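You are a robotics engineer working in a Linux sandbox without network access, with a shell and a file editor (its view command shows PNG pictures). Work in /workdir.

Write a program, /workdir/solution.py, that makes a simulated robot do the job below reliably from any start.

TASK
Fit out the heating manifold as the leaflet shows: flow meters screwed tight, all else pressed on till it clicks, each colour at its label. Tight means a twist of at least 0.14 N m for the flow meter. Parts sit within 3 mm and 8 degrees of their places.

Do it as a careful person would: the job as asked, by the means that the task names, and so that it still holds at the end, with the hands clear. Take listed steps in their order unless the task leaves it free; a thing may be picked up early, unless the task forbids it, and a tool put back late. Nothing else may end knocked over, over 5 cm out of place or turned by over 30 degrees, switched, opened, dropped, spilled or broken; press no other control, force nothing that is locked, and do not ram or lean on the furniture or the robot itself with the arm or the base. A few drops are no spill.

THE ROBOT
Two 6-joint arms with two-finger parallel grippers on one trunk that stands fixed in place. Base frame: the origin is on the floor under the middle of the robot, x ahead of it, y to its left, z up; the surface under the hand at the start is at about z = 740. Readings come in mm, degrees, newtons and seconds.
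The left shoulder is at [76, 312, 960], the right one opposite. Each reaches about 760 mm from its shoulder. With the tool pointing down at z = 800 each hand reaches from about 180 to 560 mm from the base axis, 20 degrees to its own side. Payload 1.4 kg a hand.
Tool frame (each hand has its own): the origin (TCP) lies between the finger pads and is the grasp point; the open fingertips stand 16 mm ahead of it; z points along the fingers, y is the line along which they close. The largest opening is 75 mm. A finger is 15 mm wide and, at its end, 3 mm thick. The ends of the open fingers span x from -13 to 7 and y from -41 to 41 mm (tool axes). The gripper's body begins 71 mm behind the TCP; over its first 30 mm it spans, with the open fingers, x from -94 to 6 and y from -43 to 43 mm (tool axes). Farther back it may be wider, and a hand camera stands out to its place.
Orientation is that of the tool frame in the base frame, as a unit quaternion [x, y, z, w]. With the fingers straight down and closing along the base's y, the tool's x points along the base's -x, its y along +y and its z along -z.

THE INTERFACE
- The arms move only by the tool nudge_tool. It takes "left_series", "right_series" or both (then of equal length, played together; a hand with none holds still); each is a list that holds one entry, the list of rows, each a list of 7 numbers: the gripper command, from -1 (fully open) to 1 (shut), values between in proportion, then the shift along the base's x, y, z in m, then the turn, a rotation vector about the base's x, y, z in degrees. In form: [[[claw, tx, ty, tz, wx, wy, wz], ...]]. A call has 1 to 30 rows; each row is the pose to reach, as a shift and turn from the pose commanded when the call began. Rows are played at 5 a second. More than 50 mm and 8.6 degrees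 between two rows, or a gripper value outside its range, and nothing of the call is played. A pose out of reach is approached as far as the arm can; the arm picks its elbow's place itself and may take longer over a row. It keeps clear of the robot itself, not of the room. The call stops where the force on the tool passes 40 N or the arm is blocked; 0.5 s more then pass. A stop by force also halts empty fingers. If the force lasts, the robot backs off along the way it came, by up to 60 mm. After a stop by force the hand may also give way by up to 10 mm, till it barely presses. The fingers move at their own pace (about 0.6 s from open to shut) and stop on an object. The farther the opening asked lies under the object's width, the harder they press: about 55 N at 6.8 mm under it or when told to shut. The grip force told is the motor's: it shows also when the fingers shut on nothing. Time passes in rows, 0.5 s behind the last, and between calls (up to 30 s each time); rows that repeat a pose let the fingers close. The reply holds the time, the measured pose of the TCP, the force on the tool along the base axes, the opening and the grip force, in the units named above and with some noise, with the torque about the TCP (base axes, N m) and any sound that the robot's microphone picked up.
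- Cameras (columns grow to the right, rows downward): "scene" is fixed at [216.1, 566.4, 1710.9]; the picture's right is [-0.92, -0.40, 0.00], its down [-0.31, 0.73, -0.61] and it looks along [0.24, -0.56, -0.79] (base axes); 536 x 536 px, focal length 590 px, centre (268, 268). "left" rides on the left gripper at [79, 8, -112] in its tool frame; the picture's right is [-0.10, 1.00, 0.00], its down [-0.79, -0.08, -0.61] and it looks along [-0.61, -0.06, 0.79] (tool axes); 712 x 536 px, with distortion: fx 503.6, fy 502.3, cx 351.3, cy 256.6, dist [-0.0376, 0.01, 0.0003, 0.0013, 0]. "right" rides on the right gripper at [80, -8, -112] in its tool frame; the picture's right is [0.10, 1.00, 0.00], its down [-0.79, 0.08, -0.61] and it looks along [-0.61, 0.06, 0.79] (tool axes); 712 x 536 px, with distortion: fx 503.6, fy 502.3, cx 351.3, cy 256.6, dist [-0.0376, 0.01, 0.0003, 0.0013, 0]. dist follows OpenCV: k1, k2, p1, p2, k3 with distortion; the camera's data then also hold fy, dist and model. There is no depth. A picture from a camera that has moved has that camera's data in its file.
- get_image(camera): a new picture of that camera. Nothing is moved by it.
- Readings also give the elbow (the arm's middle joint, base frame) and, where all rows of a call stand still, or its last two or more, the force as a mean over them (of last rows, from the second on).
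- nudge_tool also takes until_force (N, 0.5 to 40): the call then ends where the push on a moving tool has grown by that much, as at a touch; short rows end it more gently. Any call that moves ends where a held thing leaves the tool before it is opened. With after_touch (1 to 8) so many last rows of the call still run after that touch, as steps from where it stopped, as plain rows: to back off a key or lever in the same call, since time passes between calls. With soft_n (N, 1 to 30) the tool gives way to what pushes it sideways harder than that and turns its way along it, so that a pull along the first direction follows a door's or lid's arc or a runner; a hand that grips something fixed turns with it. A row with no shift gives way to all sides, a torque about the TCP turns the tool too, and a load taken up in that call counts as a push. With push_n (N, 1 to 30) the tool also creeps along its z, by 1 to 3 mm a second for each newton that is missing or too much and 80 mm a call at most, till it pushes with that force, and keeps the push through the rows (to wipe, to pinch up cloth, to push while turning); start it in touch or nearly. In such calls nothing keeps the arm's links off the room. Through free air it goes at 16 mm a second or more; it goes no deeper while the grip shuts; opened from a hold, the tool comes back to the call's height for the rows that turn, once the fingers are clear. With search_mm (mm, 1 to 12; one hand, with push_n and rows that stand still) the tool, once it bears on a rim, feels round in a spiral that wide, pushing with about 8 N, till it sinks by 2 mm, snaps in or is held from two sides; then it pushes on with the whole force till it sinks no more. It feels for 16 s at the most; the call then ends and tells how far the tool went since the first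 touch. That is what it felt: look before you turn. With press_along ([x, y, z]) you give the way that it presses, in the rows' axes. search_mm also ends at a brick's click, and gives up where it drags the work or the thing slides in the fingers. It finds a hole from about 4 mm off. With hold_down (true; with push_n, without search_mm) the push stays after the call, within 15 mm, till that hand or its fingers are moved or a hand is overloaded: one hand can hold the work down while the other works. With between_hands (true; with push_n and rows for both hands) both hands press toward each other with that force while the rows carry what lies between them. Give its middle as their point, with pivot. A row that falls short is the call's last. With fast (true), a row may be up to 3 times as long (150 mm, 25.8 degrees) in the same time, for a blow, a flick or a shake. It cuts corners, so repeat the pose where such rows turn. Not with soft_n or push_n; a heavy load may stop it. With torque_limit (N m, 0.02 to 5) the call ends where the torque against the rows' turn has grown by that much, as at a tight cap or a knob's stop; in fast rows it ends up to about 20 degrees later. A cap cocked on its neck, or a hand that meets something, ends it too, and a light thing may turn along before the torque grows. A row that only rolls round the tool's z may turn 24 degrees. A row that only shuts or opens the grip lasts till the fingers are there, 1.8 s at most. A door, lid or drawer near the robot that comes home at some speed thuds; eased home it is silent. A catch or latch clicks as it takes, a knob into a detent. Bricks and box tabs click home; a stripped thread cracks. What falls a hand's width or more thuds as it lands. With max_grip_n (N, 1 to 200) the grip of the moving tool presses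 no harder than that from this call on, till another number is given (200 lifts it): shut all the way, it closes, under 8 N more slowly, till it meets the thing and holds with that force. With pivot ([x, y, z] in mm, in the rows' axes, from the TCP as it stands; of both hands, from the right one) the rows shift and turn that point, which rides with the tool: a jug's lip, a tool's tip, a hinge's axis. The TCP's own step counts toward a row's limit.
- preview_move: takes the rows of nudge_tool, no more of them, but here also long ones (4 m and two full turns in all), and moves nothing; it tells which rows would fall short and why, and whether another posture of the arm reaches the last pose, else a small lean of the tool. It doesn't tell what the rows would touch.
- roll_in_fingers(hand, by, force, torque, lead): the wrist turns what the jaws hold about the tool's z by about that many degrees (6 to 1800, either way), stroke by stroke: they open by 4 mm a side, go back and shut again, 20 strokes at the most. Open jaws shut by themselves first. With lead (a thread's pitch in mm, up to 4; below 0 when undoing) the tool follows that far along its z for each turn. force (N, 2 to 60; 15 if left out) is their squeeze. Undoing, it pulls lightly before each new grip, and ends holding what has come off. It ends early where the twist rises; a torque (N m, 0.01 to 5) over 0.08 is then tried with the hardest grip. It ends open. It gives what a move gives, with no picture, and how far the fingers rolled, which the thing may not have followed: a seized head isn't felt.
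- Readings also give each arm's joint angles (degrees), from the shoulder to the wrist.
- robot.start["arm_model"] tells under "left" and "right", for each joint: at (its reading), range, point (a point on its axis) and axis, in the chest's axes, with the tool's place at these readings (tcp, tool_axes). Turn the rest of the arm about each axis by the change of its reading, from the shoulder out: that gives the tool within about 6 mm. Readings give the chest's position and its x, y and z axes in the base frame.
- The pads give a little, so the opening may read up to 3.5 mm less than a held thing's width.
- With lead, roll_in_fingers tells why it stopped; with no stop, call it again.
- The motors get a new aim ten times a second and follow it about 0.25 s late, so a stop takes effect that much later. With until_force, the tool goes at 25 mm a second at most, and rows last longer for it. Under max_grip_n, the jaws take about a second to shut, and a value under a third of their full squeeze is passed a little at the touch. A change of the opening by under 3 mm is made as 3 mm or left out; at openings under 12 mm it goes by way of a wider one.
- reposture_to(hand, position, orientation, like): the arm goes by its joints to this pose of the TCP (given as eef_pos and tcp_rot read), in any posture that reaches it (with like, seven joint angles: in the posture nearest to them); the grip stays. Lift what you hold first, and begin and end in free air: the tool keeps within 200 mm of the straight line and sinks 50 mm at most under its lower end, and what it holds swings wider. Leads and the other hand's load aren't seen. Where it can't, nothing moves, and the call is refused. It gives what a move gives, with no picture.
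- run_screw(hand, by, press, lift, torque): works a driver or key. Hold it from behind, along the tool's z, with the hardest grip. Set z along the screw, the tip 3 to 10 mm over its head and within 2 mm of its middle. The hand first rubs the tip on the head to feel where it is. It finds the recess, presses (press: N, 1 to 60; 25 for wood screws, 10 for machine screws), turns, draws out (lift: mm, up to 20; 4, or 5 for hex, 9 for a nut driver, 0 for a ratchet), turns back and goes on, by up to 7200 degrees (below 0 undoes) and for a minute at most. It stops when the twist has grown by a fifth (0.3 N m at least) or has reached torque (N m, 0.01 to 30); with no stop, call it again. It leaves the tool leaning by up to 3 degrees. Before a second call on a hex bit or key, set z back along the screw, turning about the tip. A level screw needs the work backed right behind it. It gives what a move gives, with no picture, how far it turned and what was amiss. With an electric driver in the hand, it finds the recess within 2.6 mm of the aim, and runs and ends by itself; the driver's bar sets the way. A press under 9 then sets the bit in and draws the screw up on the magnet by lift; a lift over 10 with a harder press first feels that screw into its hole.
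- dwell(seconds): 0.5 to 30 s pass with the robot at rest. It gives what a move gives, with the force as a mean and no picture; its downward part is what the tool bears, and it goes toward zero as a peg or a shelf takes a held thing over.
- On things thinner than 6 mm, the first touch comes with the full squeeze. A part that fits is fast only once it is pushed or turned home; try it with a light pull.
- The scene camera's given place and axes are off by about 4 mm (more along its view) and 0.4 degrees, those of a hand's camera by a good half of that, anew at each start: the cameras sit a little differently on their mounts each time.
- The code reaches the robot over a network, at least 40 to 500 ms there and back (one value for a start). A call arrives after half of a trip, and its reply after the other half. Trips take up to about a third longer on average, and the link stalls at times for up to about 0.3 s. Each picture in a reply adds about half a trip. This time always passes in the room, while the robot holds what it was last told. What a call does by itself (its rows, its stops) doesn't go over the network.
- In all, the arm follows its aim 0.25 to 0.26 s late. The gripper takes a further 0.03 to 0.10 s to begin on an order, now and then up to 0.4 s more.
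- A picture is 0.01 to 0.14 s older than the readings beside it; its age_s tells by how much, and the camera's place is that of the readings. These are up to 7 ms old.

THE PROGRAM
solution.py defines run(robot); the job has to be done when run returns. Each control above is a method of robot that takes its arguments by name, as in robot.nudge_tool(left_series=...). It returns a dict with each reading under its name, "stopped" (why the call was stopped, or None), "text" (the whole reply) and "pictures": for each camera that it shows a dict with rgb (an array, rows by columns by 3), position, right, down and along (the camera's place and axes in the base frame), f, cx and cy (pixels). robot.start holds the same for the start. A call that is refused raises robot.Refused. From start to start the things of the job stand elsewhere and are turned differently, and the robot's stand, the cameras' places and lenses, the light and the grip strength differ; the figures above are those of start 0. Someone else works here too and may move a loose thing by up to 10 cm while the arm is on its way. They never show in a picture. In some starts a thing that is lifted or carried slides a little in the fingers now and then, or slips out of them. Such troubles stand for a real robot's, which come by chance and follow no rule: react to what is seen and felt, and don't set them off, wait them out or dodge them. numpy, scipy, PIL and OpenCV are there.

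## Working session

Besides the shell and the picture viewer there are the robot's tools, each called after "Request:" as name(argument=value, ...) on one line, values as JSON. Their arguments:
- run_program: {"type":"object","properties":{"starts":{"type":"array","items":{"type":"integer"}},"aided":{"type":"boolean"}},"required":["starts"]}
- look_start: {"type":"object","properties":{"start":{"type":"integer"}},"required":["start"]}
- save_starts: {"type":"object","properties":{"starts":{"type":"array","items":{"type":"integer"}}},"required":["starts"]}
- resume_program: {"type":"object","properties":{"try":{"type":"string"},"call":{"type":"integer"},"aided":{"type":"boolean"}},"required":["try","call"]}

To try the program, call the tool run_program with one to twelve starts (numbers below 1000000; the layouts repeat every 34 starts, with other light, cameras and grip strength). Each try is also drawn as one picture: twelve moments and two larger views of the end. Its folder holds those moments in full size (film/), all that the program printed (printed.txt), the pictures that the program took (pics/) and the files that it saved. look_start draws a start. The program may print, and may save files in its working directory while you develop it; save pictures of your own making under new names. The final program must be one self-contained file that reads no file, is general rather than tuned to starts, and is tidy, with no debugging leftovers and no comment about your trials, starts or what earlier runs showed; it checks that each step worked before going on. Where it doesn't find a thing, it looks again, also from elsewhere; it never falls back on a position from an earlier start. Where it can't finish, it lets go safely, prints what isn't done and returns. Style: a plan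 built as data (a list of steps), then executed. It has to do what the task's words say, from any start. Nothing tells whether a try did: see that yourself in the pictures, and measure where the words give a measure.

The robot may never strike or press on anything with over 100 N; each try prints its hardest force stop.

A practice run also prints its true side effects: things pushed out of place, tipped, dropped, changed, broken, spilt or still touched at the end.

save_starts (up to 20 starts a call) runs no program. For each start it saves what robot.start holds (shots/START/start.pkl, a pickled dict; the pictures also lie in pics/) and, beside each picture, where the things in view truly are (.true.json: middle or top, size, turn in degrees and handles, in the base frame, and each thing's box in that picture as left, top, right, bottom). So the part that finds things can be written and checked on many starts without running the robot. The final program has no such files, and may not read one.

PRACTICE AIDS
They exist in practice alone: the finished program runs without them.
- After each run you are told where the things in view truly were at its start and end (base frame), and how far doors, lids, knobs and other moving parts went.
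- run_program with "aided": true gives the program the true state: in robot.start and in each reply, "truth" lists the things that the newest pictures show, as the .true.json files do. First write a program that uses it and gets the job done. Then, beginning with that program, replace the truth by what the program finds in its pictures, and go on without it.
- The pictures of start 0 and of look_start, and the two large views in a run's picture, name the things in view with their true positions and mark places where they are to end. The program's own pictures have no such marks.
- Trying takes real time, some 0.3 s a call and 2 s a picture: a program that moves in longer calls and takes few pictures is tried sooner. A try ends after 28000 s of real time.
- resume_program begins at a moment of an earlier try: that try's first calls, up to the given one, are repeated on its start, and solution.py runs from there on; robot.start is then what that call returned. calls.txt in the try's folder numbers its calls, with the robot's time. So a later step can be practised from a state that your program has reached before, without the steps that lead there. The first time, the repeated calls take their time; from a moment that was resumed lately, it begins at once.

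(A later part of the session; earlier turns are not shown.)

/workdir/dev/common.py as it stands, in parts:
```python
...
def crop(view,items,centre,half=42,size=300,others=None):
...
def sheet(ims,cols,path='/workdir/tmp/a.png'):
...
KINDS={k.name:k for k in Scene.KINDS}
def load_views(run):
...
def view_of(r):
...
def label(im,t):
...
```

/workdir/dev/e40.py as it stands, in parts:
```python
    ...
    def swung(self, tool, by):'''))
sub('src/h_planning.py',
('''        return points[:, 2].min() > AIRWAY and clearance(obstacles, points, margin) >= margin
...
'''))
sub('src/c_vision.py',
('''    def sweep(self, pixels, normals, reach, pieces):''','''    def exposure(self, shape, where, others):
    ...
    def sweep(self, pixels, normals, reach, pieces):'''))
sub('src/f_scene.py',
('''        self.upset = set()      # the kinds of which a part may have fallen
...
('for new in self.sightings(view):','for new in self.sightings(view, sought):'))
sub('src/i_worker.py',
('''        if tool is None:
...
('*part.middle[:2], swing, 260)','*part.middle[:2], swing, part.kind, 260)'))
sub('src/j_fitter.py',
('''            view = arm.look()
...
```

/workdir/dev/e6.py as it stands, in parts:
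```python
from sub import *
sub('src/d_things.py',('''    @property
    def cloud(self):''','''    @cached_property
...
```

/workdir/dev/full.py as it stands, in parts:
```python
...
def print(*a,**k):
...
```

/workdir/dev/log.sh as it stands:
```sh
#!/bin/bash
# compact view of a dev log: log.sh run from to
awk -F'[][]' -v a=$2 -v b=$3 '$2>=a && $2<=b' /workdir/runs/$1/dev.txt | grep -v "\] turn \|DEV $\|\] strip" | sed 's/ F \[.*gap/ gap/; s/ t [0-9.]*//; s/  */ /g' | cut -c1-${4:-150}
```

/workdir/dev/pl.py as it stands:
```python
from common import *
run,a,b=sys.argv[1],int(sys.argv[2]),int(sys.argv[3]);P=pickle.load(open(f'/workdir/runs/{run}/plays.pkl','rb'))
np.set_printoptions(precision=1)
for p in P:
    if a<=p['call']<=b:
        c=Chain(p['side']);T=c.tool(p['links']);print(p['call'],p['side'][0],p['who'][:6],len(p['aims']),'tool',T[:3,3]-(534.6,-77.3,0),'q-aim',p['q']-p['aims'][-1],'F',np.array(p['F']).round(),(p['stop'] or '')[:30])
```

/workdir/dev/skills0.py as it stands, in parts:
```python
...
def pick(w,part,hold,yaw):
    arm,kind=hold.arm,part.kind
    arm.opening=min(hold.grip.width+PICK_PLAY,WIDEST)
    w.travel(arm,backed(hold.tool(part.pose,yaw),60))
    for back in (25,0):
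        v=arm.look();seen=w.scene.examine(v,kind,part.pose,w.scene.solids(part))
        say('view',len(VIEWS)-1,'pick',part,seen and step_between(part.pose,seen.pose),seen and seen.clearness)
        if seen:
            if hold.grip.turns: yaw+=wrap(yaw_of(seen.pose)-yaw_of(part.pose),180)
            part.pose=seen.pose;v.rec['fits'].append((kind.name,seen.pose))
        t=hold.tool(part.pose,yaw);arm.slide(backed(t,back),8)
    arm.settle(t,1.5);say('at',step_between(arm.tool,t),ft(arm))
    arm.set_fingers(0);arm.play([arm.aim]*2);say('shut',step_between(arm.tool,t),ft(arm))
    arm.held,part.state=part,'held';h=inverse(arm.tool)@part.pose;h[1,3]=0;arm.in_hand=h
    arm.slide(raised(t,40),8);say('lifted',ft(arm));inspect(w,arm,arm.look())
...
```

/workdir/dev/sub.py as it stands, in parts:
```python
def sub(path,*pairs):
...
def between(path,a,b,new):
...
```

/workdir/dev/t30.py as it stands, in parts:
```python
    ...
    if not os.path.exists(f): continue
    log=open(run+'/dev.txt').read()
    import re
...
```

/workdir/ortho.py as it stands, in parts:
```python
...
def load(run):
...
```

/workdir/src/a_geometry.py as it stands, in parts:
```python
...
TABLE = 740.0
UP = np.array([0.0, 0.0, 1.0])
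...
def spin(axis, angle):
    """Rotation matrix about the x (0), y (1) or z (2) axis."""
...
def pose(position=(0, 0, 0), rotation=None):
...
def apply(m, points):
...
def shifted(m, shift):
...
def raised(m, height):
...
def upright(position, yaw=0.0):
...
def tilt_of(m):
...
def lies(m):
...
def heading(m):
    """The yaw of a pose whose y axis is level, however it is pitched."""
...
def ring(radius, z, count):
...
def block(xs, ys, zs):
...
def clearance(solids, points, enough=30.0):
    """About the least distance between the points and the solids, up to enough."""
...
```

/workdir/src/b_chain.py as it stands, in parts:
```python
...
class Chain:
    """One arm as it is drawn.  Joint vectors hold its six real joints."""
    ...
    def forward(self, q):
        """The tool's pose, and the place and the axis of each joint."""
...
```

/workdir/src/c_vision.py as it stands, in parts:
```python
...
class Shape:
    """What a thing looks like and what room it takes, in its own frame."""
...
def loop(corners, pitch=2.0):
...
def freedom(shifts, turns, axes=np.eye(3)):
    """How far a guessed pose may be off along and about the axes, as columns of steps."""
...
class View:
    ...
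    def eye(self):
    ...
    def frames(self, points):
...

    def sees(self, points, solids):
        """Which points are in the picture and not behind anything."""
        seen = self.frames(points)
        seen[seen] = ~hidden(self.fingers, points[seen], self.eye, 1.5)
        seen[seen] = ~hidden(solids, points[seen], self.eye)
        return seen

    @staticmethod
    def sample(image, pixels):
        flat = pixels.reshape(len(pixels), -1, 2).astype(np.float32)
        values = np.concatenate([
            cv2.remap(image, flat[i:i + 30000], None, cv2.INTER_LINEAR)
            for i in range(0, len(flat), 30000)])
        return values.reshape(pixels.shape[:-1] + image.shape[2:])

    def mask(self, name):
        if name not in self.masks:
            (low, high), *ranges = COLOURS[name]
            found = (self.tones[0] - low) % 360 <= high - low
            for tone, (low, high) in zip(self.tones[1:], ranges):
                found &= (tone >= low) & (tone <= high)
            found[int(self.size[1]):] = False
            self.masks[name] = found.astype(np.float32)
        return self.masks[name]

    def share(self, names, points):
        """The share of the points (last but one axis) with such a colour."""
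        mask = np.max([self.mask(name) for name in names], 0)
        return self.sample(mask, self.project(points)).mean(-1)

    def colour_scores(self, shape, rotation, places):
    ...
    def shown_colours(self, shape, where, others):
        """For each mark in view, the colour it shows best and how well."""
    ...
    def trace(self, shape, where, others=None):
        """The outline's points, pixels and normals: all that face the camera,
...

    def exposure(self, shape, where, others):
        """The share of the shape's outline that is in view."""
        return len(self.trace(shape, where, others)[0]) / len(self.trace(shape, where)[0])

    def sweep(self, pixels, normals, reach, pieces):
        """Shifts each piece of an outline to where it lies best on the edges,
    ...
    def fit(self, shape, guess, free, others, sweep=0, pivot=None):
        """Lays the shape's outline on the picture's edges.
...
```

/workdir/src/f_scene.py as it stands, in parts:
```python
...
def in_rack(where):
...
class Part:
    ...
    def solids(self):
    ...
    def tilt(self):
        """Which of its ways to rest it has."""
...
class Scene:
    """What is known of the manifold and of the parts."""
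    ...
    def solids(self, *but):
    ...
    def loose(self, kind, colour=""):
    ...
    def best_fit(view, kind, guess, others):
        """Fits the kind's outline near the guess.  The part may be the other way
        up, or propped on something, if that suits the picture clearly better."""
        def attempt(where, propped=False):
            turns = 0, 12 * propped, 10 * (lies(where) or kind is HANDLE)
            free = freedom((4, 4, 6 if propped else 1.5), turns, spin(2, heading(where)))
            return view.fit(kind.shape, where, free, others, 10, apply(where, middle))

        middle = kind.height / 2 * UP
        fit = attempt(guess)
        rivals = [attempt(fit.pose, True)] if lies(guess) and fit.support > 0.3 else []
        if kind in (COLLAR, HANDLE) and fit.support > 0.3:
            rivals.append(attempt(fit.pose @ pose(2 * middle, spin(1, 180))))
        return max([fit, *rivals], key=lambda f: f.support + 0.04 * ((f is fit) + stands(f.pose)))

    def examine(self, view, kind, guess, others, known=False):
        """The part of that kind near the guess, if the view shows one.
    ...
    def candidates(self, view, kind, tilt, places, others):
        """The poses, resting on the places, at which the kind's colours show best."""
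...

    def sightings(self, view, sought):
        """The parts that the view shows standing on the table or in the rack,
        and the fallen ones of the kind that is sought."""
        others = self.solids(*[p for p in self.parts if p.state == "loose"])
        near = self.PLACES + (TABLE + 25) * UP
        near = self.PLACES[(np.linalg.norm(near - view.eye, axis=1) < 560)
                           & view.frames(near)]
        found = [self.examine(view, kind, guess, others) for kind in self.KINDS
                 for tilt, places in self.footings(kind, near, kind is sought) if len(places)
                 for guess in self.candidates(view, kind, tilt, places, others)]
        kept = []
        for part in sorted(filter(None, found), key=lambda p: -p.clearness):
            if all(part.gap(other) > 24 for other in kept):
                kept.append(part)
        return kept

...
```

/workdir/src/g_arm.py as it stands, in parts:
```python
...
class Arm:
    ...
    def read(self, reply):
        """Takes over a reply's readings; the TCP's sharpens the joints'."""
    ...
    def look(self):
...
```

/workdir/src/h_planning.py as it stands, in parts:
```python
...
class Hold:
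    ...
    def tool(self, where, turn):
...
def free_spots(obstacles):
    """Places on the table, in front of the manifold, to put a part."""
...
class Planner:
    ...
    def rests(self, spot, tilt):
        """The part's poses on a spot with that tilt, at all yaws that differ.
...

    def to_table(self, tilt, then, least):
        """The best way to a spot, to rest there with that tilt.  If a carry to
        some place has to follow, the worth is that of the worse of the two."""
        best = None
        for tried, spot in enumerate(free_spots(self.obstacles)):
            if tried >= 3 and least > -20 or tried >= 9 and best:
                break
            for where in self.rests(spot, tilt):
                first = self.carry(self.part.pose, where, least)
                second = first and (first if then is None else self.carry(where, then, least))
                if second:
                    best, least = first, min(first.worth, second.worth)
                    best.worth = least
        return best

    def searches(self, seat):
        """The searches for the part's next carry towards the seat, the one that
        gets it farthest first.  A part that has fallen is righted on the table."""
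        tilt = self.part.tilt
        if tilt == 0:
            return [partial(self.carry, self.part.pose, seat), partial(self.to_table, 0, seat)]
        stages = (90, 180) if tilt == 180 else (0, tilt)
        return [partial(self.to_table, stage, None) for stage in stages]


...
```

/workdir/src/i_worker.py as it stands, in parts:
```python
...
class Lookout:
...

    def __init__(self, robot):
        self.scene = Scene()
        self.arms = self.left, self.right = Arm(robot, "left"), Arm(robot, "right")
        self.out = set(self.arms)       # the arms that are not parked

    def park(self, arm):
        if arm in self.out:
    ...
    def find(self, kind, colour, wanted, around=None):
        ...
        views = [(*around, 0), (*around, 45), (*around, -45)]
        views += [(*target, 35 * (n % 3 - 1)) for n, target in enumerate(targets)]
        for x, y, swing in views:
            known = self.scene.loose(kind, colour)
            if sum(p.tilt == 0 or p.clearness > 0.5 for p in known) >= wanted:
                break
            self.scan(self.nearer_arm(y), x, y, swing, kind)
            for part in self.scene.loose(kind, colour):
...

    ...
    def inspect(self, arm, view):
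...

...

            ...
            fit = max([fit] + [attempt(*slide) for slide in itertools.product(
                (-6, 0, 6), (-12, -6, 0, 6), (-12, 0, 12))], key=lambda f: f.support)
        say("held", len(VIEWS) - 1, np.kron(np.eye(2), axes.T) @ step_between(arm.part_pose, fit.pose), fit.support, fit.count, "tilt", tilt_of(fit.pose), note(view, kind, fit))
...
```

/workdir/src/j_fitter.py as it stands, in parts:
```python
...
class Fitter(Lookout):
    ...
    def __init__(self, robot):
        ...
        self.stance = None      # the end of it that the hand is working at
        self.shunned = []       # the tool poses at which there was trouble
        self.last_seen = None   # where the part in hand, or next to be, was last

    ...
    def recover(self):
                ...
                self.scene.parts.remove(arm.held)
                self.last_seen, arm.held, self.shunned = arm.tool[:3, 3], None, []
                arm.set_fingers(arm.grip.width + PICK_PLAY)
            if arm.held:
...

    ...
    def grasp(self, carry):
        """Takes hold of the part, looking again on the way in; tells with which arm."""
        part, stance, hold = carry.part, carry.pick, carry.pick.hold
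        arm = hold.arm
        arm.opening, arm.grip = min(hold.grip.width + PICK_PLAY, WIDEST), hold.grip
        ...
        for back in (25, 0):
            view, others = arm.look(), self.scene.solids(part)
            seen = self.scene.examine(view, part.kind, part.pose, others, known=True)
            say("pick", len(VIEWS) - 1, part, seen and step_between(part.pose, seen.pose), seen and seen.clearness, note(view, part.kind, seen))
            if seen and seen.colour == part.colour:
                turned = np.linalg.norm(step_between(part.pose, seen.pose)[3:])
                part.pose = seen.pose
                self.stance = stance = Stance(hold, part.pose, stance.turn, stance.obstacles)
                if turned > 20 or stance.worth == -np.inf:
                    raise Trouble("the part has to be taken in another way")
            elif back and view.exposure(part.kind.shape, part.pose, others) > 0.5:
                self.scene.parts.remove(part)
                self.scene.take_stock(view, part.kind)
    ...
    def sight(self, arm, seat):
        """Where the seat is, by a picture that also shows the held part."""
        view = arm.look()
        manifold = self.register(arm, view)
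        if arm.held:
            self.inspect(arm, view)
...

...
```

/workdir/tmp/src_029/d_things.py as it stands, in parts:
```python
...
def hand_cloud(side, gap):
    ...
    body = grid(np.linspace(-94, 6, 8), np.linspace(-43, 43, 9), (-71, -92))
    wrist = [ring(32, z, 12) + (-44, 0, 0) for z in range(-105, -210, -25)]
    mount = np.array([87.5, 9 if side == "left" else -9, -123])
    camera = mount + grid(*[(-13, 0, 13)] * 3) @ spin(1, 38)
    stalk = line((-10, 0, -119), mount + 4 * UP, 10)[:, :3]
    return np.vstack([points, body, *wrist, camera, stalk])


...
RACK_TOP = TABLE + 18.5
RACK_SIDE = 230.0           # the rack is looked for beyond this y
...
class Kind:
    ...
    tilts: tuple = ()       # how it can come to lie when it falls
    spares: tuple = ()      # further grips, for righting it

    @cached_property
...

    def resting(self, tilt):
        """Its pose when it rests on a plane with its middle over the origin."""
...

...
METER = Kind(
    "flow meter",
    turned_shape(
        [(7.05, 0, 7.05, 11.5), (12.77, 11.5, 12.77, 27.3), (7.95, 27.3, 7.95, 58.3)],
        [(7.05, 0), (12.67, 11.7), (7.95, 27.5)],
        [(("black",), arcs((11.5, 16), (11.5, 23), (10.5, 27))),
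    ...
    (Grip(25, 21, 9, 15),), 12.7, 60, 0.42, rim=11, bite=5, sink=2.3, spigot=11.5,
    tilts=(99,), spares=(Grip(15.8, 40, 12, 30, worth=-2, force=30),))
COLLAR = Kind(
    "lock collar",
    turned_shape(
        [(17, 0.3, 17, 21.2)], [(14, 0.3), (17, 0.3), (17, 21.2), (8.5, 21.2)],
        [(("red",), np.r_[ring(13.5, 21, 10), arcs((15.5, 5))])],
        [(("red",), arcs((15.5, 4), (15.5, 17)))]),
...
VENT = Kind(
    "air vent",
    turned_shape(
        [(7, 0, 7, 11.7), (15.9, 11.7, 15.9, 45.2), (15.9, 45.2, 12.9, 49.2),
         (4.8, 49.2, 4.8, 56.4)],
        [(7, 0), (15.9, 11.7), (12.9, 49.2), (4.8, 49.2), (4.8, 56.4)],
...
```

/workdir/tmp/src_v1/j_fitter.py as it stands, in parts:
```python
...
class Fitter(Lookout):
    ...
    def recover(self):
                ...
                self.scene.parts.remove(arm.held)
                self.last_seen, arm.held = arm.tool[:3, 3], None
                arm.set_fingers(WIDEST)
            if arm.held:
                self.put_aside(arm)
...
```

```bash
cd /workdir/dev && python - <<'E'
from common import *
V=load_views('030_start42')
for i in range(266,273):
    r=V[i];sc=Scene();sc.parts=[Part(KINDS[k],c,p,s) for k,c,p,s in r['parts'] if s!='held'];v=view_of(r)
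    print(i,'known',[(p.pose[:3,3].round(),round(tilt_of(p.pose))) for p in sc.loose(COLLAR)])
    sc.KINDS=(COLLAR,)
    print('   seen',[(p.pose[:3,3].round(),round(tilt_of(p.pose)),round(p.clearness,2)) for p in sc.sightings(v,COLLAR)])
r=V[268];v=view_of(r);sc.parts=[Part(KINDS[k],c,p,s) for k,c,p,s in r['parts'] if s!='held']
pl=Scene.PLACES[np.linalg.norm(Scene.PLACES[:,:2]-(-15,-335),axis=1)<45]+TABLE*UP
oth=sc.solids(*[p for p in sc.parts if p.state=='loose'])
for g in sc.candidates(v,COLLAR,90,pl,oth)[:14]:
    f=sc.best_fit(v,COLLAR,g,oth);print(g[:3,3].round(),round(heading(g)),'->',f.pose[:3,3].round(),round(tilt_of(f.pose)),round(heading(f.pose)),round(f.support,2),f.count,v.shown_colours(COLLAR.shape,f.pose,oth))
E
```

```text
266 known [(array([ 155.00, -161.00,  738.00]), 0), (array([ 170.00, -222.00,  739.00]), 0)]
   seen [(array([ 153.00, -163.00,  739.00]), 0, np.float64(0.51))]
267 known [(array([ 153.00, -163.00,  739.00]), 0), (array([ 170.00, -222.00,  739.00]), 0)]
   seen [(array([ 169.00, -222.00,  739.00]), 0, np.float64(0.71)), (array([ -32.00, -316.00,  762.00]), 90, np.float64(0.44))]
268 known [(array([ 153.00, -163.00,  739.00]), 0), (array([ 170.00, -222.00,  739.00]), 0), (array([ -30.00, -319.00,  758.00]), 90)]
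   seen [(array([ 170.00, -223.00,  739.00]), 0, np.float64(0.84))]
269 known [(array([ 153.00, -163.00,  739.00]), 0), (array([ 170.00, -223.00,  739.00]), 0), (array([ -30.00, -319.00,  758.00]), 90)]
   seen [(array([ 170.00, -222.00,  739.00]), 0, np.float64(0.75))]
270 known [(array([ 153.00, -163.00,  739.00]), 0), (array([ 170.00, -222.00,  739.00]), 0), (array([ -30.00, -319.00,  758.00]), 90)]
   seen [(array([ 155.00, -162.00,  739.00]), 0, np.float64(0.68))]
271 known [(array([ 154.00, -163.00,  739.00]), 0), (array([ 170.00, -222.00,  739.00]), 0)]
   seen []
272 known [(array([ 154.00, -163.00,  739.00]), 0), (array([ 170.00, -222.00,  739.00]), 0)]
   seen [(array([ 170.00, -222.00,  739.00]), 0, np.float64(0.6)), (array([ 155.00, -162.00,  738.00]), 0, np.float64(0.29))]
[ -28.00 -317.00  757.00] 15 -> [ -27.00 -317.00  757.00] 90 18 0.19 120 {0: (np.float32(1.0), 'red')}
[ -25.00 -318.00  757.00] 45 -> [ -25.00 -317.00  757.00] 90 50 0.46 120 {0: (np.float32(1.0), 'red')}
[  -8.00 -311.00  757.00] -165 -> [  -7.00 -310.00  757.00] 90 -157 0.21 106 {0: (np.float32(1.0), 'red')}
[ -11.00 -303.00  757.00] -135 -> [ -11.00 -300.00  757.00] 90 -131 0.46 114 {0: (np.float32(1.0), 'red')}
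[ -17.00 -317.00  757.00] 75 -> [ -20.00 -315.00  761.00] 96 69 0.44 115 {0: (np.float32(0.9699219), 'red')}
[ -12.00 -297.00  757.00] -105 -> [ -20.00 -316.00  757.00] 90 -115 0.43 106 {0: (np.float32(1.0), 'red')}
[ -18.00 -321.00  757.00] 45 -> [ -21.00 -320.00  757.00] 90 50 0.44 120 {0: (np.float32(0.9808594), 'red')}
[  -5.00 -319.00  757.00] 150 -> [ -28.00 -308.00  757.00] 90 159 0.46 120 {0: (np.float32(0.9), 'red')}
[  -4.00 -307.00  757.00] -135 -> [  -7.00 -303.00  757.00] 90 -130 0.43 115 {0: (np.float32(0.9), 'red')}
[ -24.00 -309.00  757.00] -30 -> [ -28.00 -308.00  757.00] 90 -22 0.46 120 {0: (np.float32(0.9), 'red')}
[ -14.00 -310.00  757.00] 90 -> [ -16.00 -313.00  757.00] 90 87 0.22 107 {0: (np.float32(0.9), 'red')}
[ -14.00 -290.00  757.00] -90 -> [ -17.00 -291.00  757.00] 90 -89 0.17 120 {0: (np.float32(0.9), 'red')}
[ -11.00 -313.00  757.00] 165 -> [  -9.00 -315.00  757.00] 90 159 0.42 106 {0: (np.float32(0.9), 'red')}
[ -32.00 -308.00  757.00] -15 -> [ -29.00 -308.00  757.00] 90 -21 0.46 120 {0: (np.float32(0.9), 'red')}
```

```bash
cd /workdir/dev && ./log.sh 030_start38 492 554 260 | grep -v "view .* manifold"; python pl.py 030_start38 540 548; echo; ./log.sh 030_start41 777 800 260 | grep -v "view .* manifold";  python pl.py 030_start41 788 798
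```

```text
[494] pick 79 lock collar [ 0.7 -1.4 -0.3 0.0 0.0 0.0] 1.52 
[496] pick 80 lock collar [-0.1 1.6 0.1 0.0 0.0 0.0] 1.75 
[499] at [-6.0 0.7 -3.9 0.0 1.1 -0.1] gap 47.0 grip 0.1
[499] shut [-6.0 0.7 -3.9 0.0 1.1 -0.1] gap 47.0 grip 0.1
[504] TROUBLE press on the lock collar at circuit 2 the fingers do not get hold of the part
[504] CARRY press on the lock collar at circuit 2 lock collar [ 48.0 -231.0 739.0] t0 r g33/13 lean 22 -60>30 steep w -7.9 to [-50.0 27.5] t0
[507] pick 82 lock collar [-0.2 0.1 0.2 0.0 0.0 0.0] 1.43 
[509] pick 83 lock collar [ 0.5 0.2 -0.1 0.0 0.0 0.0] 1.84 
[515] at [ 0.8 0.8 3.3 -0.1 -0.7 0.2] gap 47.0 grip 0.2
[516] shut [ 0.6 1.1 2.9 -0.1 -0.6 0.2] gap 33.0 grip 50.0
[518] held 84 [ 0.6 0.8 0.2 -0.4 0.2 0.0] 0.72 69 tilt 3.93 
[521] TROUBLE DROPPED lock collar [ 58.0 -229.0 793.0]
[521] TROUBLE press on the lock collar at circuit 2 dropped
[528] CARRY press on the lock collar at circuit 2 lock collar [ 96.0 -284.0 760.0] t180 r g33/6 lean -130 22>-45 w -19.2 to [-217.6 62.6] t90
[531] pick 87 lock collar None None 
[533] pick 88 lock collar None None 
[538] at [-0.7 -0.9 -0.2 -0.3 -0.6 -0.0] gap 46.9 grip 0.0
[539] shut [-0.7 -0.9 -0.1 -0.3 -0.6 -0.0] gap 33.0 grip 50.0
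[541] held 89 [ 1.3 -0.0 -0.5 0.1 1.3 -0.0] 0.65 73 tilt 179.26 
[544] >> the right forearm leant on something, up to 11 N / stopped in row 13 (right hand): the arm was blocked (forearm on something outside); the commanded pose is now the measured one
[545] >> the right forearm leant on something, up to 6 N
[545] TROUBLE press on the lock collar at circuit 2 the right arm was stopped: stopped in row 13 (right hand): the arm was blocked (forearm on something outside); the commanded pose is now the measured one
[549] held 90 [-1.5 -1.0 2.3 0.0 -0.9 -0.3] 0.67 97 tilt 91.05 
[551] down [ 1.0 2.6 1.4 -0.1 -0.3 0.2] gap 33.0 grip 50.0
[554] CARRY press on the lock collar at circuit 2 lock collar [-152.0 -17.0 757.0] t90 r g33/13 lean -36 105>120 w -17.1 to [-185.0 70.0] t0
542 r follow 41 tool [-221.5   59.0  795.9] q-aim [-0.1 -2.9 -0.6  3.0  0.5 -0.5] F [ 0.0  0.0 -1.0] stopped in row 13 (right hand)
546 r follow 40 tool [-159.0  -15.8  785.5] q-aim [ 0.4 -1.3  0.8 -0.4 -1.0  0.8] F [-2.0 -1.0  0.0] 

[777] CARRY screw in the flow meter at circuit 1 flow meter [-166.0 91.0 757.0] t99 r g16/40 lean -54 45>-53 w -18.5 to [-225.0 70.0] t0
[780] pick 169 flow meter [ 1.7 -1.3 1.8 -0.0 -0.0 -0.1] 1.03 
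[782] pick 170 flow meter [-0.2 0.2 0.0 0.0 0.0 0.1] 1.14 
[785] at [-0.8 -1.0 -0.7 0.1 0.0 -0.0] gap 30.0 grip 0.0
[786] shut [-1.2 -0.7 -0.7 0.1 0.0 0.0] gap 15.1 grip 30.0
[788] held 171 [-0.7 -0.0 -0.5 -0.0 0.3 0.1] 0.52 19 tilt 98.43 
[791] >> the right forearm leant on something, up to 5 N
[792] held 172 [-2.0 0.5 0.4 -0.3 1.2 0.0] 0.56 22 tilt 0.09 
[793] >> the right forearm leant on something, up to 13 N / stopped in row 3 (right hand): the arm was blocked (forearm on something outside); the commanded pose is now the measured one
[794] >> the right forearm leant on something, up to 6 N
[794] TROUBLE screw in the flow meter at circuit 1 the right arm was stopped: stopped in row 3 (right hand): the arm was blocked (forearm on something outside); the commanded pose is now the measured one
[794] TROUBLE gave up trying to screw in the flow meter at circuit 1
[797] >> heard: thud
[798] TROUBLE DROPPED flow meter [-215.0 64.0 880.0]
[798] TROUBLE screw in the flow meter at circuit 2 dropped
[799] CARRY screw in the flow meter at circuit 2 flow meter [-149.0 377.0 748.0] t0 l g25/21 lean 26 -0>-38 w -11.0 to [-50.0 27.5] t0
789 r follow 29 tool [-217.8   67.8  797.4] q-aim [ 0.2 -1.2  0.7  0.6  1.2 -0.2] F [-2.0 -1.0  1.0] 
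792 r follow 5 tool [-215.5   68.5  795.7] q-aim [ 0.7 -2.5 -1.3  2.6  0.6 -1.3] F [1.0 0.0 0.0] stopped in row 3 (right hand):
795 r follow 7 tool [-213.4   69.5  874.9] q-aim [ 0.2  1.5  0.9 -1.0  0.1  0.2] F [-0.0  0.0 -0.0] 
796 r set_fi 2 tool [-213.1   69.1  875.1] q-aim [ 0.1  1.5  0.9 -1.0  0.1  0.2] F [-0.0  1.0 -1.0] 
797 r set_fi 2 tool [-213.2   69.0  875.4] q-aim [ 0.1  1.5  0.8 -0.9  0.1  0.2] F [-0.0  0.0 -1.0] 
798 r set_fi 2 tool [-213.0   68.9  875.6] q-aim [ 0.1  1.5  0.8 -0.7  0.1  0.2] F [ 0.0 -0.0 -0.0] 
```

```bash
cd /workdir/dev && grep -H "leant" ../runs/0[123]*/dev.txt | sed 's#../runs/##; s#/dev.txt##' | cut -c1-110; python - <<'E'
from common import *
np.set_printoptions(precision=0)
for run,call in (('030_start38',542),('030_start41',792)):
    for p in pickle.load(open(f'/workdir/runs/{run}/plays.pkl','rb')):
        if p['call']==call:
            c=Chain(p['side']);T,pl,h=c.forward(p['links']);print(p['links']);print(pl);print('tcp',T[:3,3],'cam',apply(T,(87,-9,-123)),'lean',180-tilt_of(T),heading(T))
E
```

```text
028_start1:[503]    >> the right forearm leant on something, up to 5 N
028_start1:[504]    >> the right forearm leant on something, up to 6 N
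028_start1:[505]    >> the right forearm leant on something, up to 6 N
028_start2:[299]    >> the left forearm leant on something, up to 8 N
028_start2:[301]    >> the left forearm leant on something, up to 7 N
028_start2:[302]    >> the left forearm leant on something, up to 8 N
028_start2:[303]    >> the left forearm leant on something, up to 8 N
030_start38:[169]    >> the right forearm leant on something, up to 13 N
030_start38:[170]    >> the right forearm leant on something, up to 14 N
030_start38:[171]    >> the right forearm leant on something, up to 14 N
030_start38:[337]    >> the left forearm leant on something, up to 5 N
030_start38:[338]    >> the left forearm leant on something, up to 6 N
030_start38:[339]    >> the left forearm leant on something, up to 6 N
030_start38:[544]    >> the right forearm leant on something, up to 11 N / stopped in row 13 (right hand): the
030_start38:[545]    >> the right forearm leant on something, up to 6 N
030_start41:[791]    >> the right forearm leant on something, up to 5 N
030_start41:[793]    >> the right forearm leant on something, up to 13 N / stopped in row 3 (right hand): the 
030_start41:[794]    >> the right forearm leant on something, up to 6 N
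030_start41:[1265]    >> the right forearm leant on something, up to 11 N
030_start41:[1266]    >> the right forearm leant on something, up to 14 N
030_start41:[1267]    >> the right forearm leant on something, up to 15 N
030_start41:[1268]    >> the right forearm leant on something, up to 7 N
030_start42:[179]    >> the right forearm leant on something, up to 9 N
030_start42:[180]    >> the right forearm leant on something, up to 11 N
030_start42:[181]    >> the right forearm leant on something, up to 12 N
030_start42:[182]    >> the right forearm leant on something, up to 5 N
[28. 50. 93. 51. 53. 68.]
[[  60. -300.  960.]
 [  78. -291.  960.]
 [ 257. -197. 1130.]
 [ 429. -107.  969.]
 [ 413. -115.  897.]
 [ 413. -115.  897.]]
tcp [313. -18. 796.] cam [315. -30. 946.] lean 39.0917501067666 -44.812622977049564
[25. 55. 93. 48. 39. 68.]
[[  60. -300.  960.]
 [  78. -292.  960.]
 [ 275. -200. 1110.]
 [ 437. -124.  932.]
 [ 418. -133.  861.]
 [ 418. -133.  861.]]
tcp [319.  -9. 796.] cam [339. -51. 939.] lean 52.8338634076115 -51.36493344107243
```

```bash
cd /workdir/dev && cat > t36.py <<'E'
from common import *
import re
np.set_printoptions(precision=0)
rows=[]
for run in sorted(glob.glob('/workdir/runs/028*')+glob.glob('/workdir/runs/030*')+glob.glob('/workdir/runs/027*')):
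    name=os.path.basename(run);hits={int(a):int(b) for a,b in re.findall(r"\[(\d+)\].*?leant on something, up to (\d+)",open(run+'/dev.txt').read())}
    V=load_views(name);calls=np.array([r['call'] for r in V]);sc=Scene()
    for p in pickle.load(open(run+'/plays.pkl','rb')):
        r=V[max(np.searchsorted(calls,p['call'])-1,0)];c=Chain(p['side']);T,pl,h=c.forward(p['links']);w=pl[4]-(534.6,-77.3,0)
        if w[2]>960: continue
        sc.parts=[Part(KINDS[k],cc,pp,s) for k,cc,pp,s in r['parts']];S=sc.solids();ax=h[4]*c.sense[4];ax=-ax if ax[0]<0 else ax
        d=[clearance(S,(w+a*ax)[None],200) for a in (0,30,50,70)]
        rows.append((hits.get(p['call']+1,0) or hits.get(p['call']+2,0)*(len(p['aims'])>30),name[-7:],p['call'],w,np.array(d)))
for r in rows:
    if r[0]: print('HIT',*r)
ok=sorted([r for r in rows if not r[0]],key=lambda r:r[4][2]);seen=set()
for r in ok:
    if (r[1],r[2]//15) not in seen and len(seen)<12: seen.add((r[1],r[2]//15));print('ok',*r)
E
timeout 500 python t36.py
```

```text
HIT 5 _start1 502 [-80.  23. 892.] [58. 37. 28. 27.]
HIT 6 _start1 503 [-79.  23. 886.] [52. 37. 29. 28.]
HIT 6 _start1 504 [-78.  22. 883.] [49. 38. 29. 25.]
HIT 8 _start2 297 [-79. 150. 907.] [65. 46. 38. 37.]
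HIT 7 _start2 300 [-73. 147. 900.] [60. 42. 36. 38.]
HIT 8 _start2 301 [-71. 147. 896.] [59. 42. 37. 40.]
HIT 8 _start2 302 [-70. 146. 894.] [58. 42. 37. 38.]
HIT 13 start38 168 [-123.  -62.  867.] [62. 43. 37. 32.]
HIT 14 start38 169 [-123.  -62.  866.] [63. 43. 37. 31.]
HIT 14 start38 170 [-123.  -63.  867.] [62. 43. 37. 32.]
HIT 5 start38 336 [-81. 141. 908.] [59. 37. 28. 27.]
HIT 6 start38 337 [-80. 141. 907.] [57. 36. 28. 28.]
HIT 6 start38 338 [-79. 140. 906.] [56. 35. 27. 28.]
HIT 11 start38 542 [-122.  -38.  897.] [82. 58. 44. 28.]
HIT 13 start41 792 [-117.  -56.  861.] [57. 37. 31. 26.]
HIT 11 start41 1264 [-120.  -55.  856.] [55. 33. 28. 23.]
HIT 14 start41 1265 [-120.  -55.  856.] [54. 33. 28. 23.]
HIT 15 start41 1266 [-120.  -55.  856.] [55. 33. 28. 23.]
HIT 7 start41 1267 [-120.  -55.  856.] [55. 33. 28. 23.]
HIT 9 start42 178 [-135.  -61.  869.] [67. 48. 41. 35.]
HIT 11 start42 179 [-134.  -61.  868.] [67. 48. 40. 35.]
HIT 12 start42 180 [-134.  -60.  869.] [67. 48. 41. 36.]
HIT 5 start42 181 [-134.  -62.  869.] [67. 48. 41. 36.]
ok 0 start38 339 [-79. 140. 907.] [56. 35. 27. 28.]
ok 0 start38 947 [-83. 101. 908.] [45. 35. 27. 20.]
ok 0 start41 989 [-94.  41. 880.] [38. 28. 28. 35.]
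ok 0 _start1 499 [-85.  21. 900.] [62. 40. 29. 26.]
ok 0 start39 988 [-89. 148. 874.] [57. 41. 29. 24.]
ok 0 start39 990 [-89. 149. 873.] [56. 42. 30. 25.]
ok 0 start41 789 [-118.  -56.  862.] [59. 38. 32. 26.]
ok 0 _start1 460 [-123.  176.  859.] [58. 40. 33. 29.]
ok 0 _start0 330 [-89.   8. 882.] [66. 45. 33. 27.]
ok 0 _start0 327 [-87.   8. 884.] [66. 45. 33. 27.]
ok 0 start39 1184 [-130. -116.  854.] [62. 44. 35. 33.]
ok 0 start41 1261 [-122.  -53.  864.] [62. 41. 35. 30.]
```

```bash
cd /workdir/dev && python pl.py 030_start38 494 501 | cut -c1-140; python show.py 030_start38:79,80 -s 0.9; (python testplan.py 0 1 2 3 4 5 6 7 8 9 10 11 12 13 14 15 16 > ../tmp/planA0.txt 2>&1 &); timeout 570 python testplan.py 17 18 19 20 21 22 23 24 25 26 27 28 29 30 31 32 33 > ../tmp/planA1.txt 2>&1; wc -l ../tmp/planA*.txt
```

```text
494 r follow 6 tool [  35.4 -231.8  785.0] q-aim [-0.0 -1.1  0.7  1.0 -0.1 -0.7] F [-4.0  1.0  0.0] 
496 r follow 5 tool [  43.5 -231.7  763.6] q-aim [-0.2 -1.2  0.3  1.3 -0.3 -0.7] F [-4.0  0.0  1.0] 
497 r lower 7 tool [  48.5 -231.8  763.8] q-aim [-0.2 -1.8  0.3  0.1 -0.3 -0.7] F [-1.0  0.0  0.0] 
498 r lower 7 tool [  48.2 -231.5  762.0] q-aim [-0.1 -1.5  0.3  0.1 -0.2 -0.7] F [-2.0 -0.0  1.0] 
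499 r set_fi 2 tool [  48.3 -231.5  761.9] q-aim [-0.1 -1.5  0.3  0.0 -0.2 -0.7] F [-1.0 -1.0  1.0] 
500 r follow 7 tool [  25.5 -232.1  817.0] q-aim [-0.1  1.2  0.1 -1.4 -0.1 -0.3] F [ 3.0 -0.0  0.0] 
  274 ../tmp/planA0.txt
  292 ../tmp/planA1.txt
  566 total
```

View /workdir/tmp/a.png

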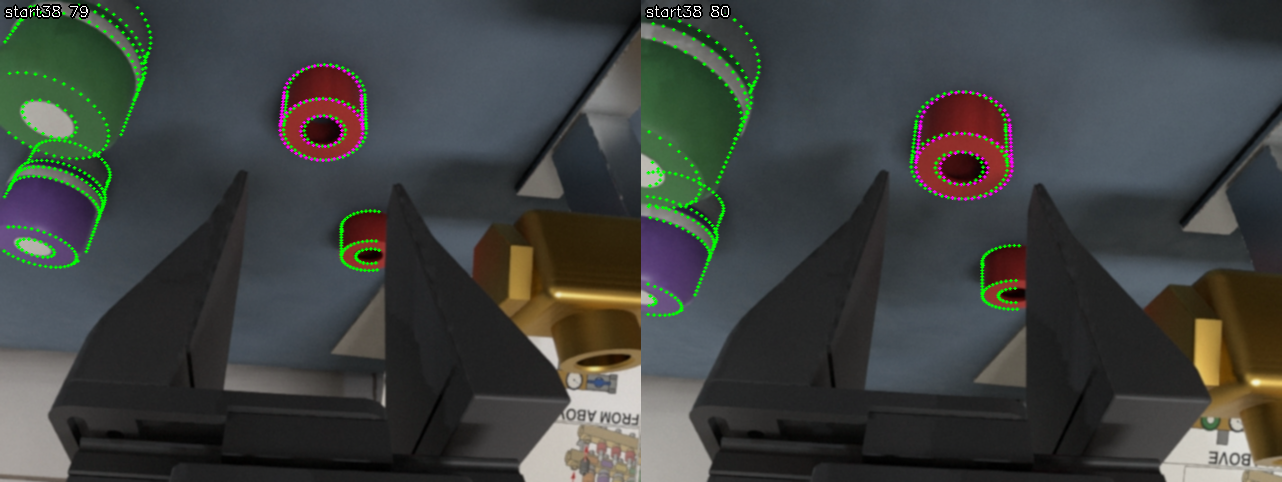

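```bash
cd /workdir/dev && python - <<'E'
from common import *
V=load_views('030_start38');ims=[]
def box(x,top): 
    ys=(-172,);return np.vstack([loop([(x-18,y,top-49),(x+18,y,top-49),(x+18,y,top-14),(x-18,y,top-14)],1.5) for y in (-172,-162)])
for i in (78,79,81,85,86,87,82,83):
    v=view_of(V[i]);sh=Shape(np.vstack([box(50,851),box(-50,815.5)]),[],np.array([block((0,1),(0,1),(0,1))]),[])
    if v.frames(np.array([[50,-172,820.]]))[0]: ims.append(label(crop(v,[(sh,np.eye(4))],np.array([50,-172,820.]),45,330),i))
sheet(ims,4)
E
```

```text
(no output)
```

View /workdir/tmp/a.png

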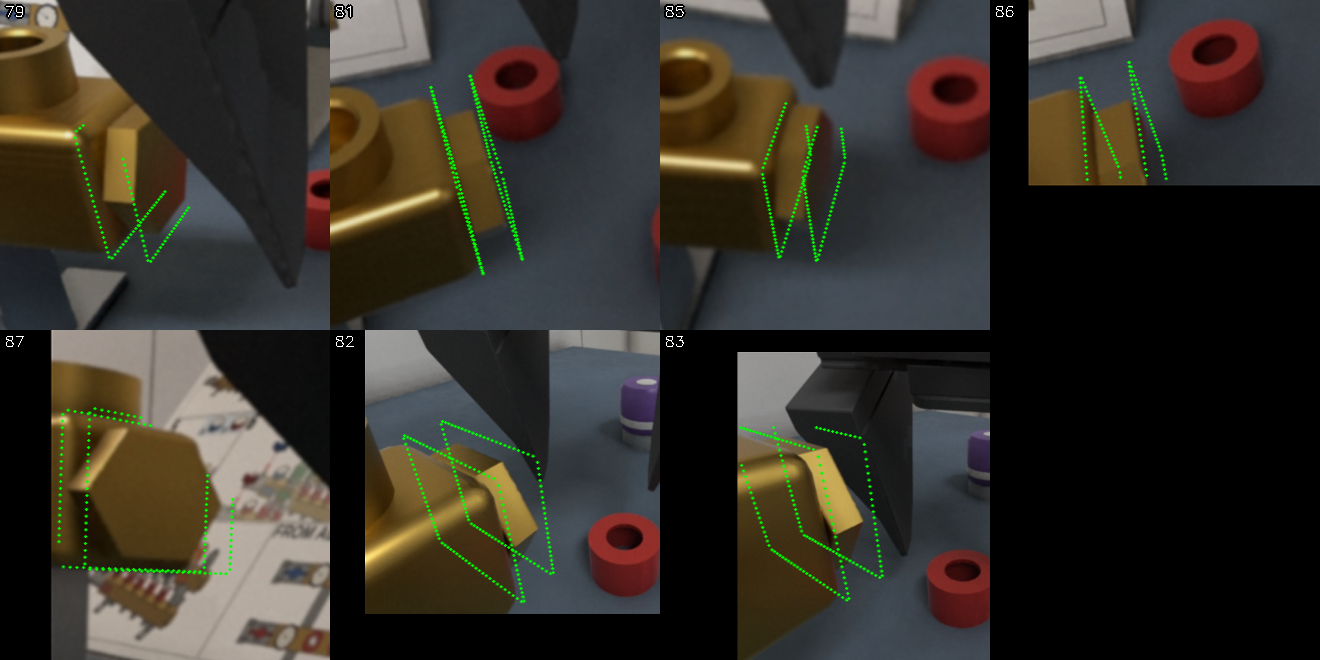

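```bash
cd /workdir/dev && cat > e41.py <<'E'
from sub import *
sub('src/d_things.py',
('''    wrist = [ring(32, z, 12) + (-44, 0, 0) for z in range(-105, -210, -25)]
''','''    wrist = np.vstack([ring(32, z, 12) for z in range(-105, -210, -25)] + [
        ring(radius, z, 20)[5:16] for radius in (64, 96) for z in (-137, -190)])
'''),
('np.vstack([points, body, *wrist, camera, stalk])','np.vstack([points, body, wrist + (-44, 0, 0), camera, stalk])'),
('''    spares: tuple = ()      # further grips, for righting it
''','''    props: tuple = ()       # how it can come to lean on the rack's edge
    spares: tuple = ()      # further grips, for righting it
'''),
('''    tilts=(99,), spares''','''    tilts=(99,), props=(132,), spares'''))
sub('src/c_vision.py',('''    def exposure(self, shape, where, others):
        """The share of the shape's outline that is in view."""
        return len(self.trace(shape, where, others)[0]) / len(self.trace(shape, where)[0])

''',''))
between('src/f_scene.py','''    @staticmethod
    def footings(''','''    def sightings(''','''    @staticmethod
    def footings(kind, places, fallen):
        """The tilts that parts of the kind are sought with, each with its places.
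        Fallen ones are not sought under the manifold or the leaflet."""
        x, y, _ = places.T
        left = y > RACK_SIDE
        table, rack = places + TABLE * UP, places + RACK_TOP * UP
        footings = [(0, np.where(left[:, None] & (kind.spigot > 0), rack - kind.spigot * UP, table))]
        if fallen:
            bare = ~((x > -68) & (y > -150) & (y < 250) | (x > 170) & (y > -270) & (y < 350))
            footings += [(tilt, level) for tilt in kind.tilts
                         for level in (table[bare], rack[bare & left])]
            footings += [(tilt, table[bare & left]) for tilt in kind.props]
        return footings

''')
sub('src/f_scene.py',
('''        """Fits the kind's outline near the guess.  The part may be the other way
        up, or propped on something, if that suits the picture clearly better."""''',
'''        """Fits the kind's outline near the guess.  The part may be turned, the other
        way up, or propped on something, if that suits the picture clearly better."""'''),
('''        rivals = [attempt(fit.pose, True)] if lies(guess) and fit.support > 0.3 else []
''','''        rivals = []
        if lies(guess) and fit.support > 0.3:
            centre = apply(fit.pose, middle)
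            rivals = [attempt(fit.pose, True)] + [
                attempt(upright(centre, yaw) @ shifted(fit.pose, -centre))
                for yaw in (-20, 20) if kind.height < 30]
'''),
('''    @staticmethod
    def read_dial(''','''    def recognise(self, view, part):
        """A known part as the view shows it, or None.  One that has dropped
        onto the rack may stand beside its hole, not in it."""
        for high in sorted({0, part.kind.spigot * in_rack(part.pose)}):
            seen = self.examine(view, part.kind, raised(part.pose, high), self.solids(part), True)
            if seen and seen.colour == part.colour:
                return seen
        return None

    @staticmethod
    def read_dial('''))
between('src/h_planning.py','''    def to_table(''','''    def searches(''','''    def to_table(self, tilt, seat, least):
        """The best way to a spot, to rest there with that tilt.  If the part has to
        be righted there, or go on to a seat, the worse of the two carries counts."""
        best = None
        for tried, spot in enumerate(free_spots(self.obstacles)):
            if tried >= 3 and least > -20 or tried >= 9 and best:
                break
            ends = self.rests(spot, 0) if 0 < tilt < 180 else [seat] * (seat is not None)
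            for where in self.rests(spot, tilt):
                carry = self.carry(self.part.pose, where, least)
                if carry and ends:
                    sequels = filter(None, (self.carry(where, end, least) for end in ends))
                    carry.worth = min(carry.worth, max((c.worth for c in sequels), default=least))
                if carry and carry.worth > least:
                    best, least = carry, carry.worth
        return best

''')
sub('src/i_worker.py',
('''        self.out = set(self.arms)       # the arms that are not parked
''','''        self.out = set(self.arms)       # the arms that are not parked
        self.patience = self.PATIENCE   # how many more views a search may take
'''),
('''
    def __init__(self, robot):
        self.scene = Scene()''','''    PATIENCE = 110

    def __init__(self, robot):
        self.scene = Scene()'''),
('''        for x, y, swing in views:
            known = self.scene.loose(kind, colour)
            if sum(p.tilt == 0 or p.clearness > 0.5 for p in known) >= wanted:
                break
''','''        for taken, (x, y, swing) in enumerate(views[:self.patience]):
            known = self.scene.loose(kind, colour)
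            sure = sum(p.tilt == 0 or p.clearness > 0.5 for p in known)
            if sure >= wanted or sure and taken >= 14:
                break
            self.patience -= 1
'''),
('(-6, 0, 6), (-12, -6, 0, 6), (-12, 0, 12))','(-6, 0, 6), (-12, -6, 0, 6, 12), (-12, 0, 12))'))
sub('src/j_fitter.py',
('''        self.last_seen = None   # where''','''        self.missed = []        # where a close look did not show a part
        self.last_seen = None   # where'''),
('''        self.shunned = []
        self.last_seen = step''','''        self.shunned, self.missed, self.patience = [], [], self.PATIENCE
        self.last_seen = step'''),
('''                self.last_seen, arm.held, self.shunned = arm.tool[:3, 3], None, []
''','''                self.last_seen, arm.held = arm.tool[:3, 3], None
                self.shunned, self.patience = [], self.PATIENCE
'''),
('''        """Takes hold of the part, looking again on the way in; tells with which arm."""
''','''        """Takes hold of the part, looking again on the way in; tells with which arm.
        A part that was missed and then found in the same place may be hidden from here."""
'''),
('''            view, others = arm.look(), self.scene.solids(part)
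            seen = self.scene.examine(view, part.kind, part.pose, others, known=True)
''','''            view = arm.look()
            seen = self.scene.recognise(view, part)
'''),
('''            if seen and seen.colour == part.colour:
                turned''','''            if seen:
                turned'''),
('''                part.pose = seen.pose
''','''                part.pose, part.clearness = seen.pose, max(part.clearness, seen.clearness)
'''),
('''            elif back and view.exposure(part.kind.shape, part.pose, others) > 0.5:
''','''            elif back and all(np.linalg.norm(part.middle - spot) > 8 for spot in self.missed):
                self.missed.append(part.middle)
'''))
E
python e41.py && cat > t37.py <<'E'
from common import *
import time
def S(run,i,kind):
    r=load_views(run)[i];sc=Scene();sc.parts=[Part(KINDS[k],c,p,s) for k,c,p,s in r['parts'] if s!='held'];sc.KINDS=(kind,);t=time.time()
    print(run[-7:],i,[(p.pose[:3,3].round(),round(tilt_of(p.pose)),round(heading(p.pose)),round(float(p.clearness),2)) for p in sc.sightings(view_of(r),kind) if p.tilt],f'{time.time()-t:.0f}s')
np.set_printoptions(precision=0)
for i in (267,268,291): S('030_start42',i,COLLAR)
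for i in (55,56,57,84,85,86): S('030_start42',i,METER)
for run,i in (('030_start38',139),('030_start42',659)):
    r=load_views(run)[i];sc=Scene();sc.parts=[Part(KINDS[k],c,p,s) for k,c,p,s in r['parts'] if s!='held']
    for p in sc.loose(VENT): s=sc.recognise(view_of(r),p);print(p.pose[:3,3],s and (s.pose[:3,3],s.clearness))
E
timeout 500 python t37.py
```

```text
start42 267 [(array([ -32., -316.,  762.]), 90, 32, 0.44)] 6s
start42 268 [] 5s
start42 291 [] 5s
start42 55 [(array([-84., 287., 787.]), 132, -70, 0.52)] 4s
start42 56 [(array([-83., 288., 785.]), 132, -67, 0.45)] 6s
start42 57 [] 4s
start42 84 [(array([-82., 287., 785.]), 132, -67, 0.82)] 5s
start42 85 [(array([-82., 288., 784.]), 132, -68, 0.6)] 6s
start42 86 [(array([-82., 287., 784.]), 132, -68, 0.7)] 6s
[ 79. 409. 748.] (array([ 78., 410., 747.]), np.float64(0.8217015801585725))
[137. 386. 747.] (array([132., 387., 758.]), np.float64(0.5582559830598945))
[107. 400. 746.] (array([106., 402., 746.]), np.float64(0.35800662357921853))
[ 45. 393. 749.] (array([ 36., 395., 757.]), np.float64(0.7562023209700005))
```

```bash
cd /workdir/dev && python - <<'E'
from common import *
np.set_printoptions(precision=0)
V=load_views('030_start42');r=V[268];v=view_of(r);sc=Scene();sc.parts=[Part(KINDS[k],c,p,s) for k,c,p,s in r['parts'] if s!='held']
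oth=sc.solids(*[p for p in sc.parts if p.state=='loose']);R=[]
for yaw in range(0,360,10):
    for d in ((0,0),(4,0),(-4,0),(0,4),(0,-4)):
        g=upright((-20+d[0],-309+d[1],TABLE),yaw)@COLLAR.resting(90)
        f=v.fit(COLLAR.shape,g,freedom((4,4,1.5),(0,0,10),spin(2,heading(g))),oth,10,apply(g,(0,0,10.5)));R.append((f.support,yaw,f))
R.sort(key=lambda t:-t[0])
for s,y,f in R[:6]: print(round(s,2),y,f.pose[:3,3],round(heading(f.pose)),f.count)
c=np.array([-20,-309,757.])
sheet([crop(v,[(COLLAR.shape,R[i][2].pose)],c,35,400) for i in (0,3)]+[crop(v,[],c,35,400)],3)
E
```

```text
0.46 350 [ -29. -308.  757.] -21 120
0.46 340 [ -29. -308.  757.] -21 120
0.46 330 [ -28. -308.  757.] -21 120
0.46 350 [ -29. -308.  757.] -21 120
0.46 350 [ -28. -308.  757.] -21 120
0.46 340 [ -29. -308.  757.] -21 120
```

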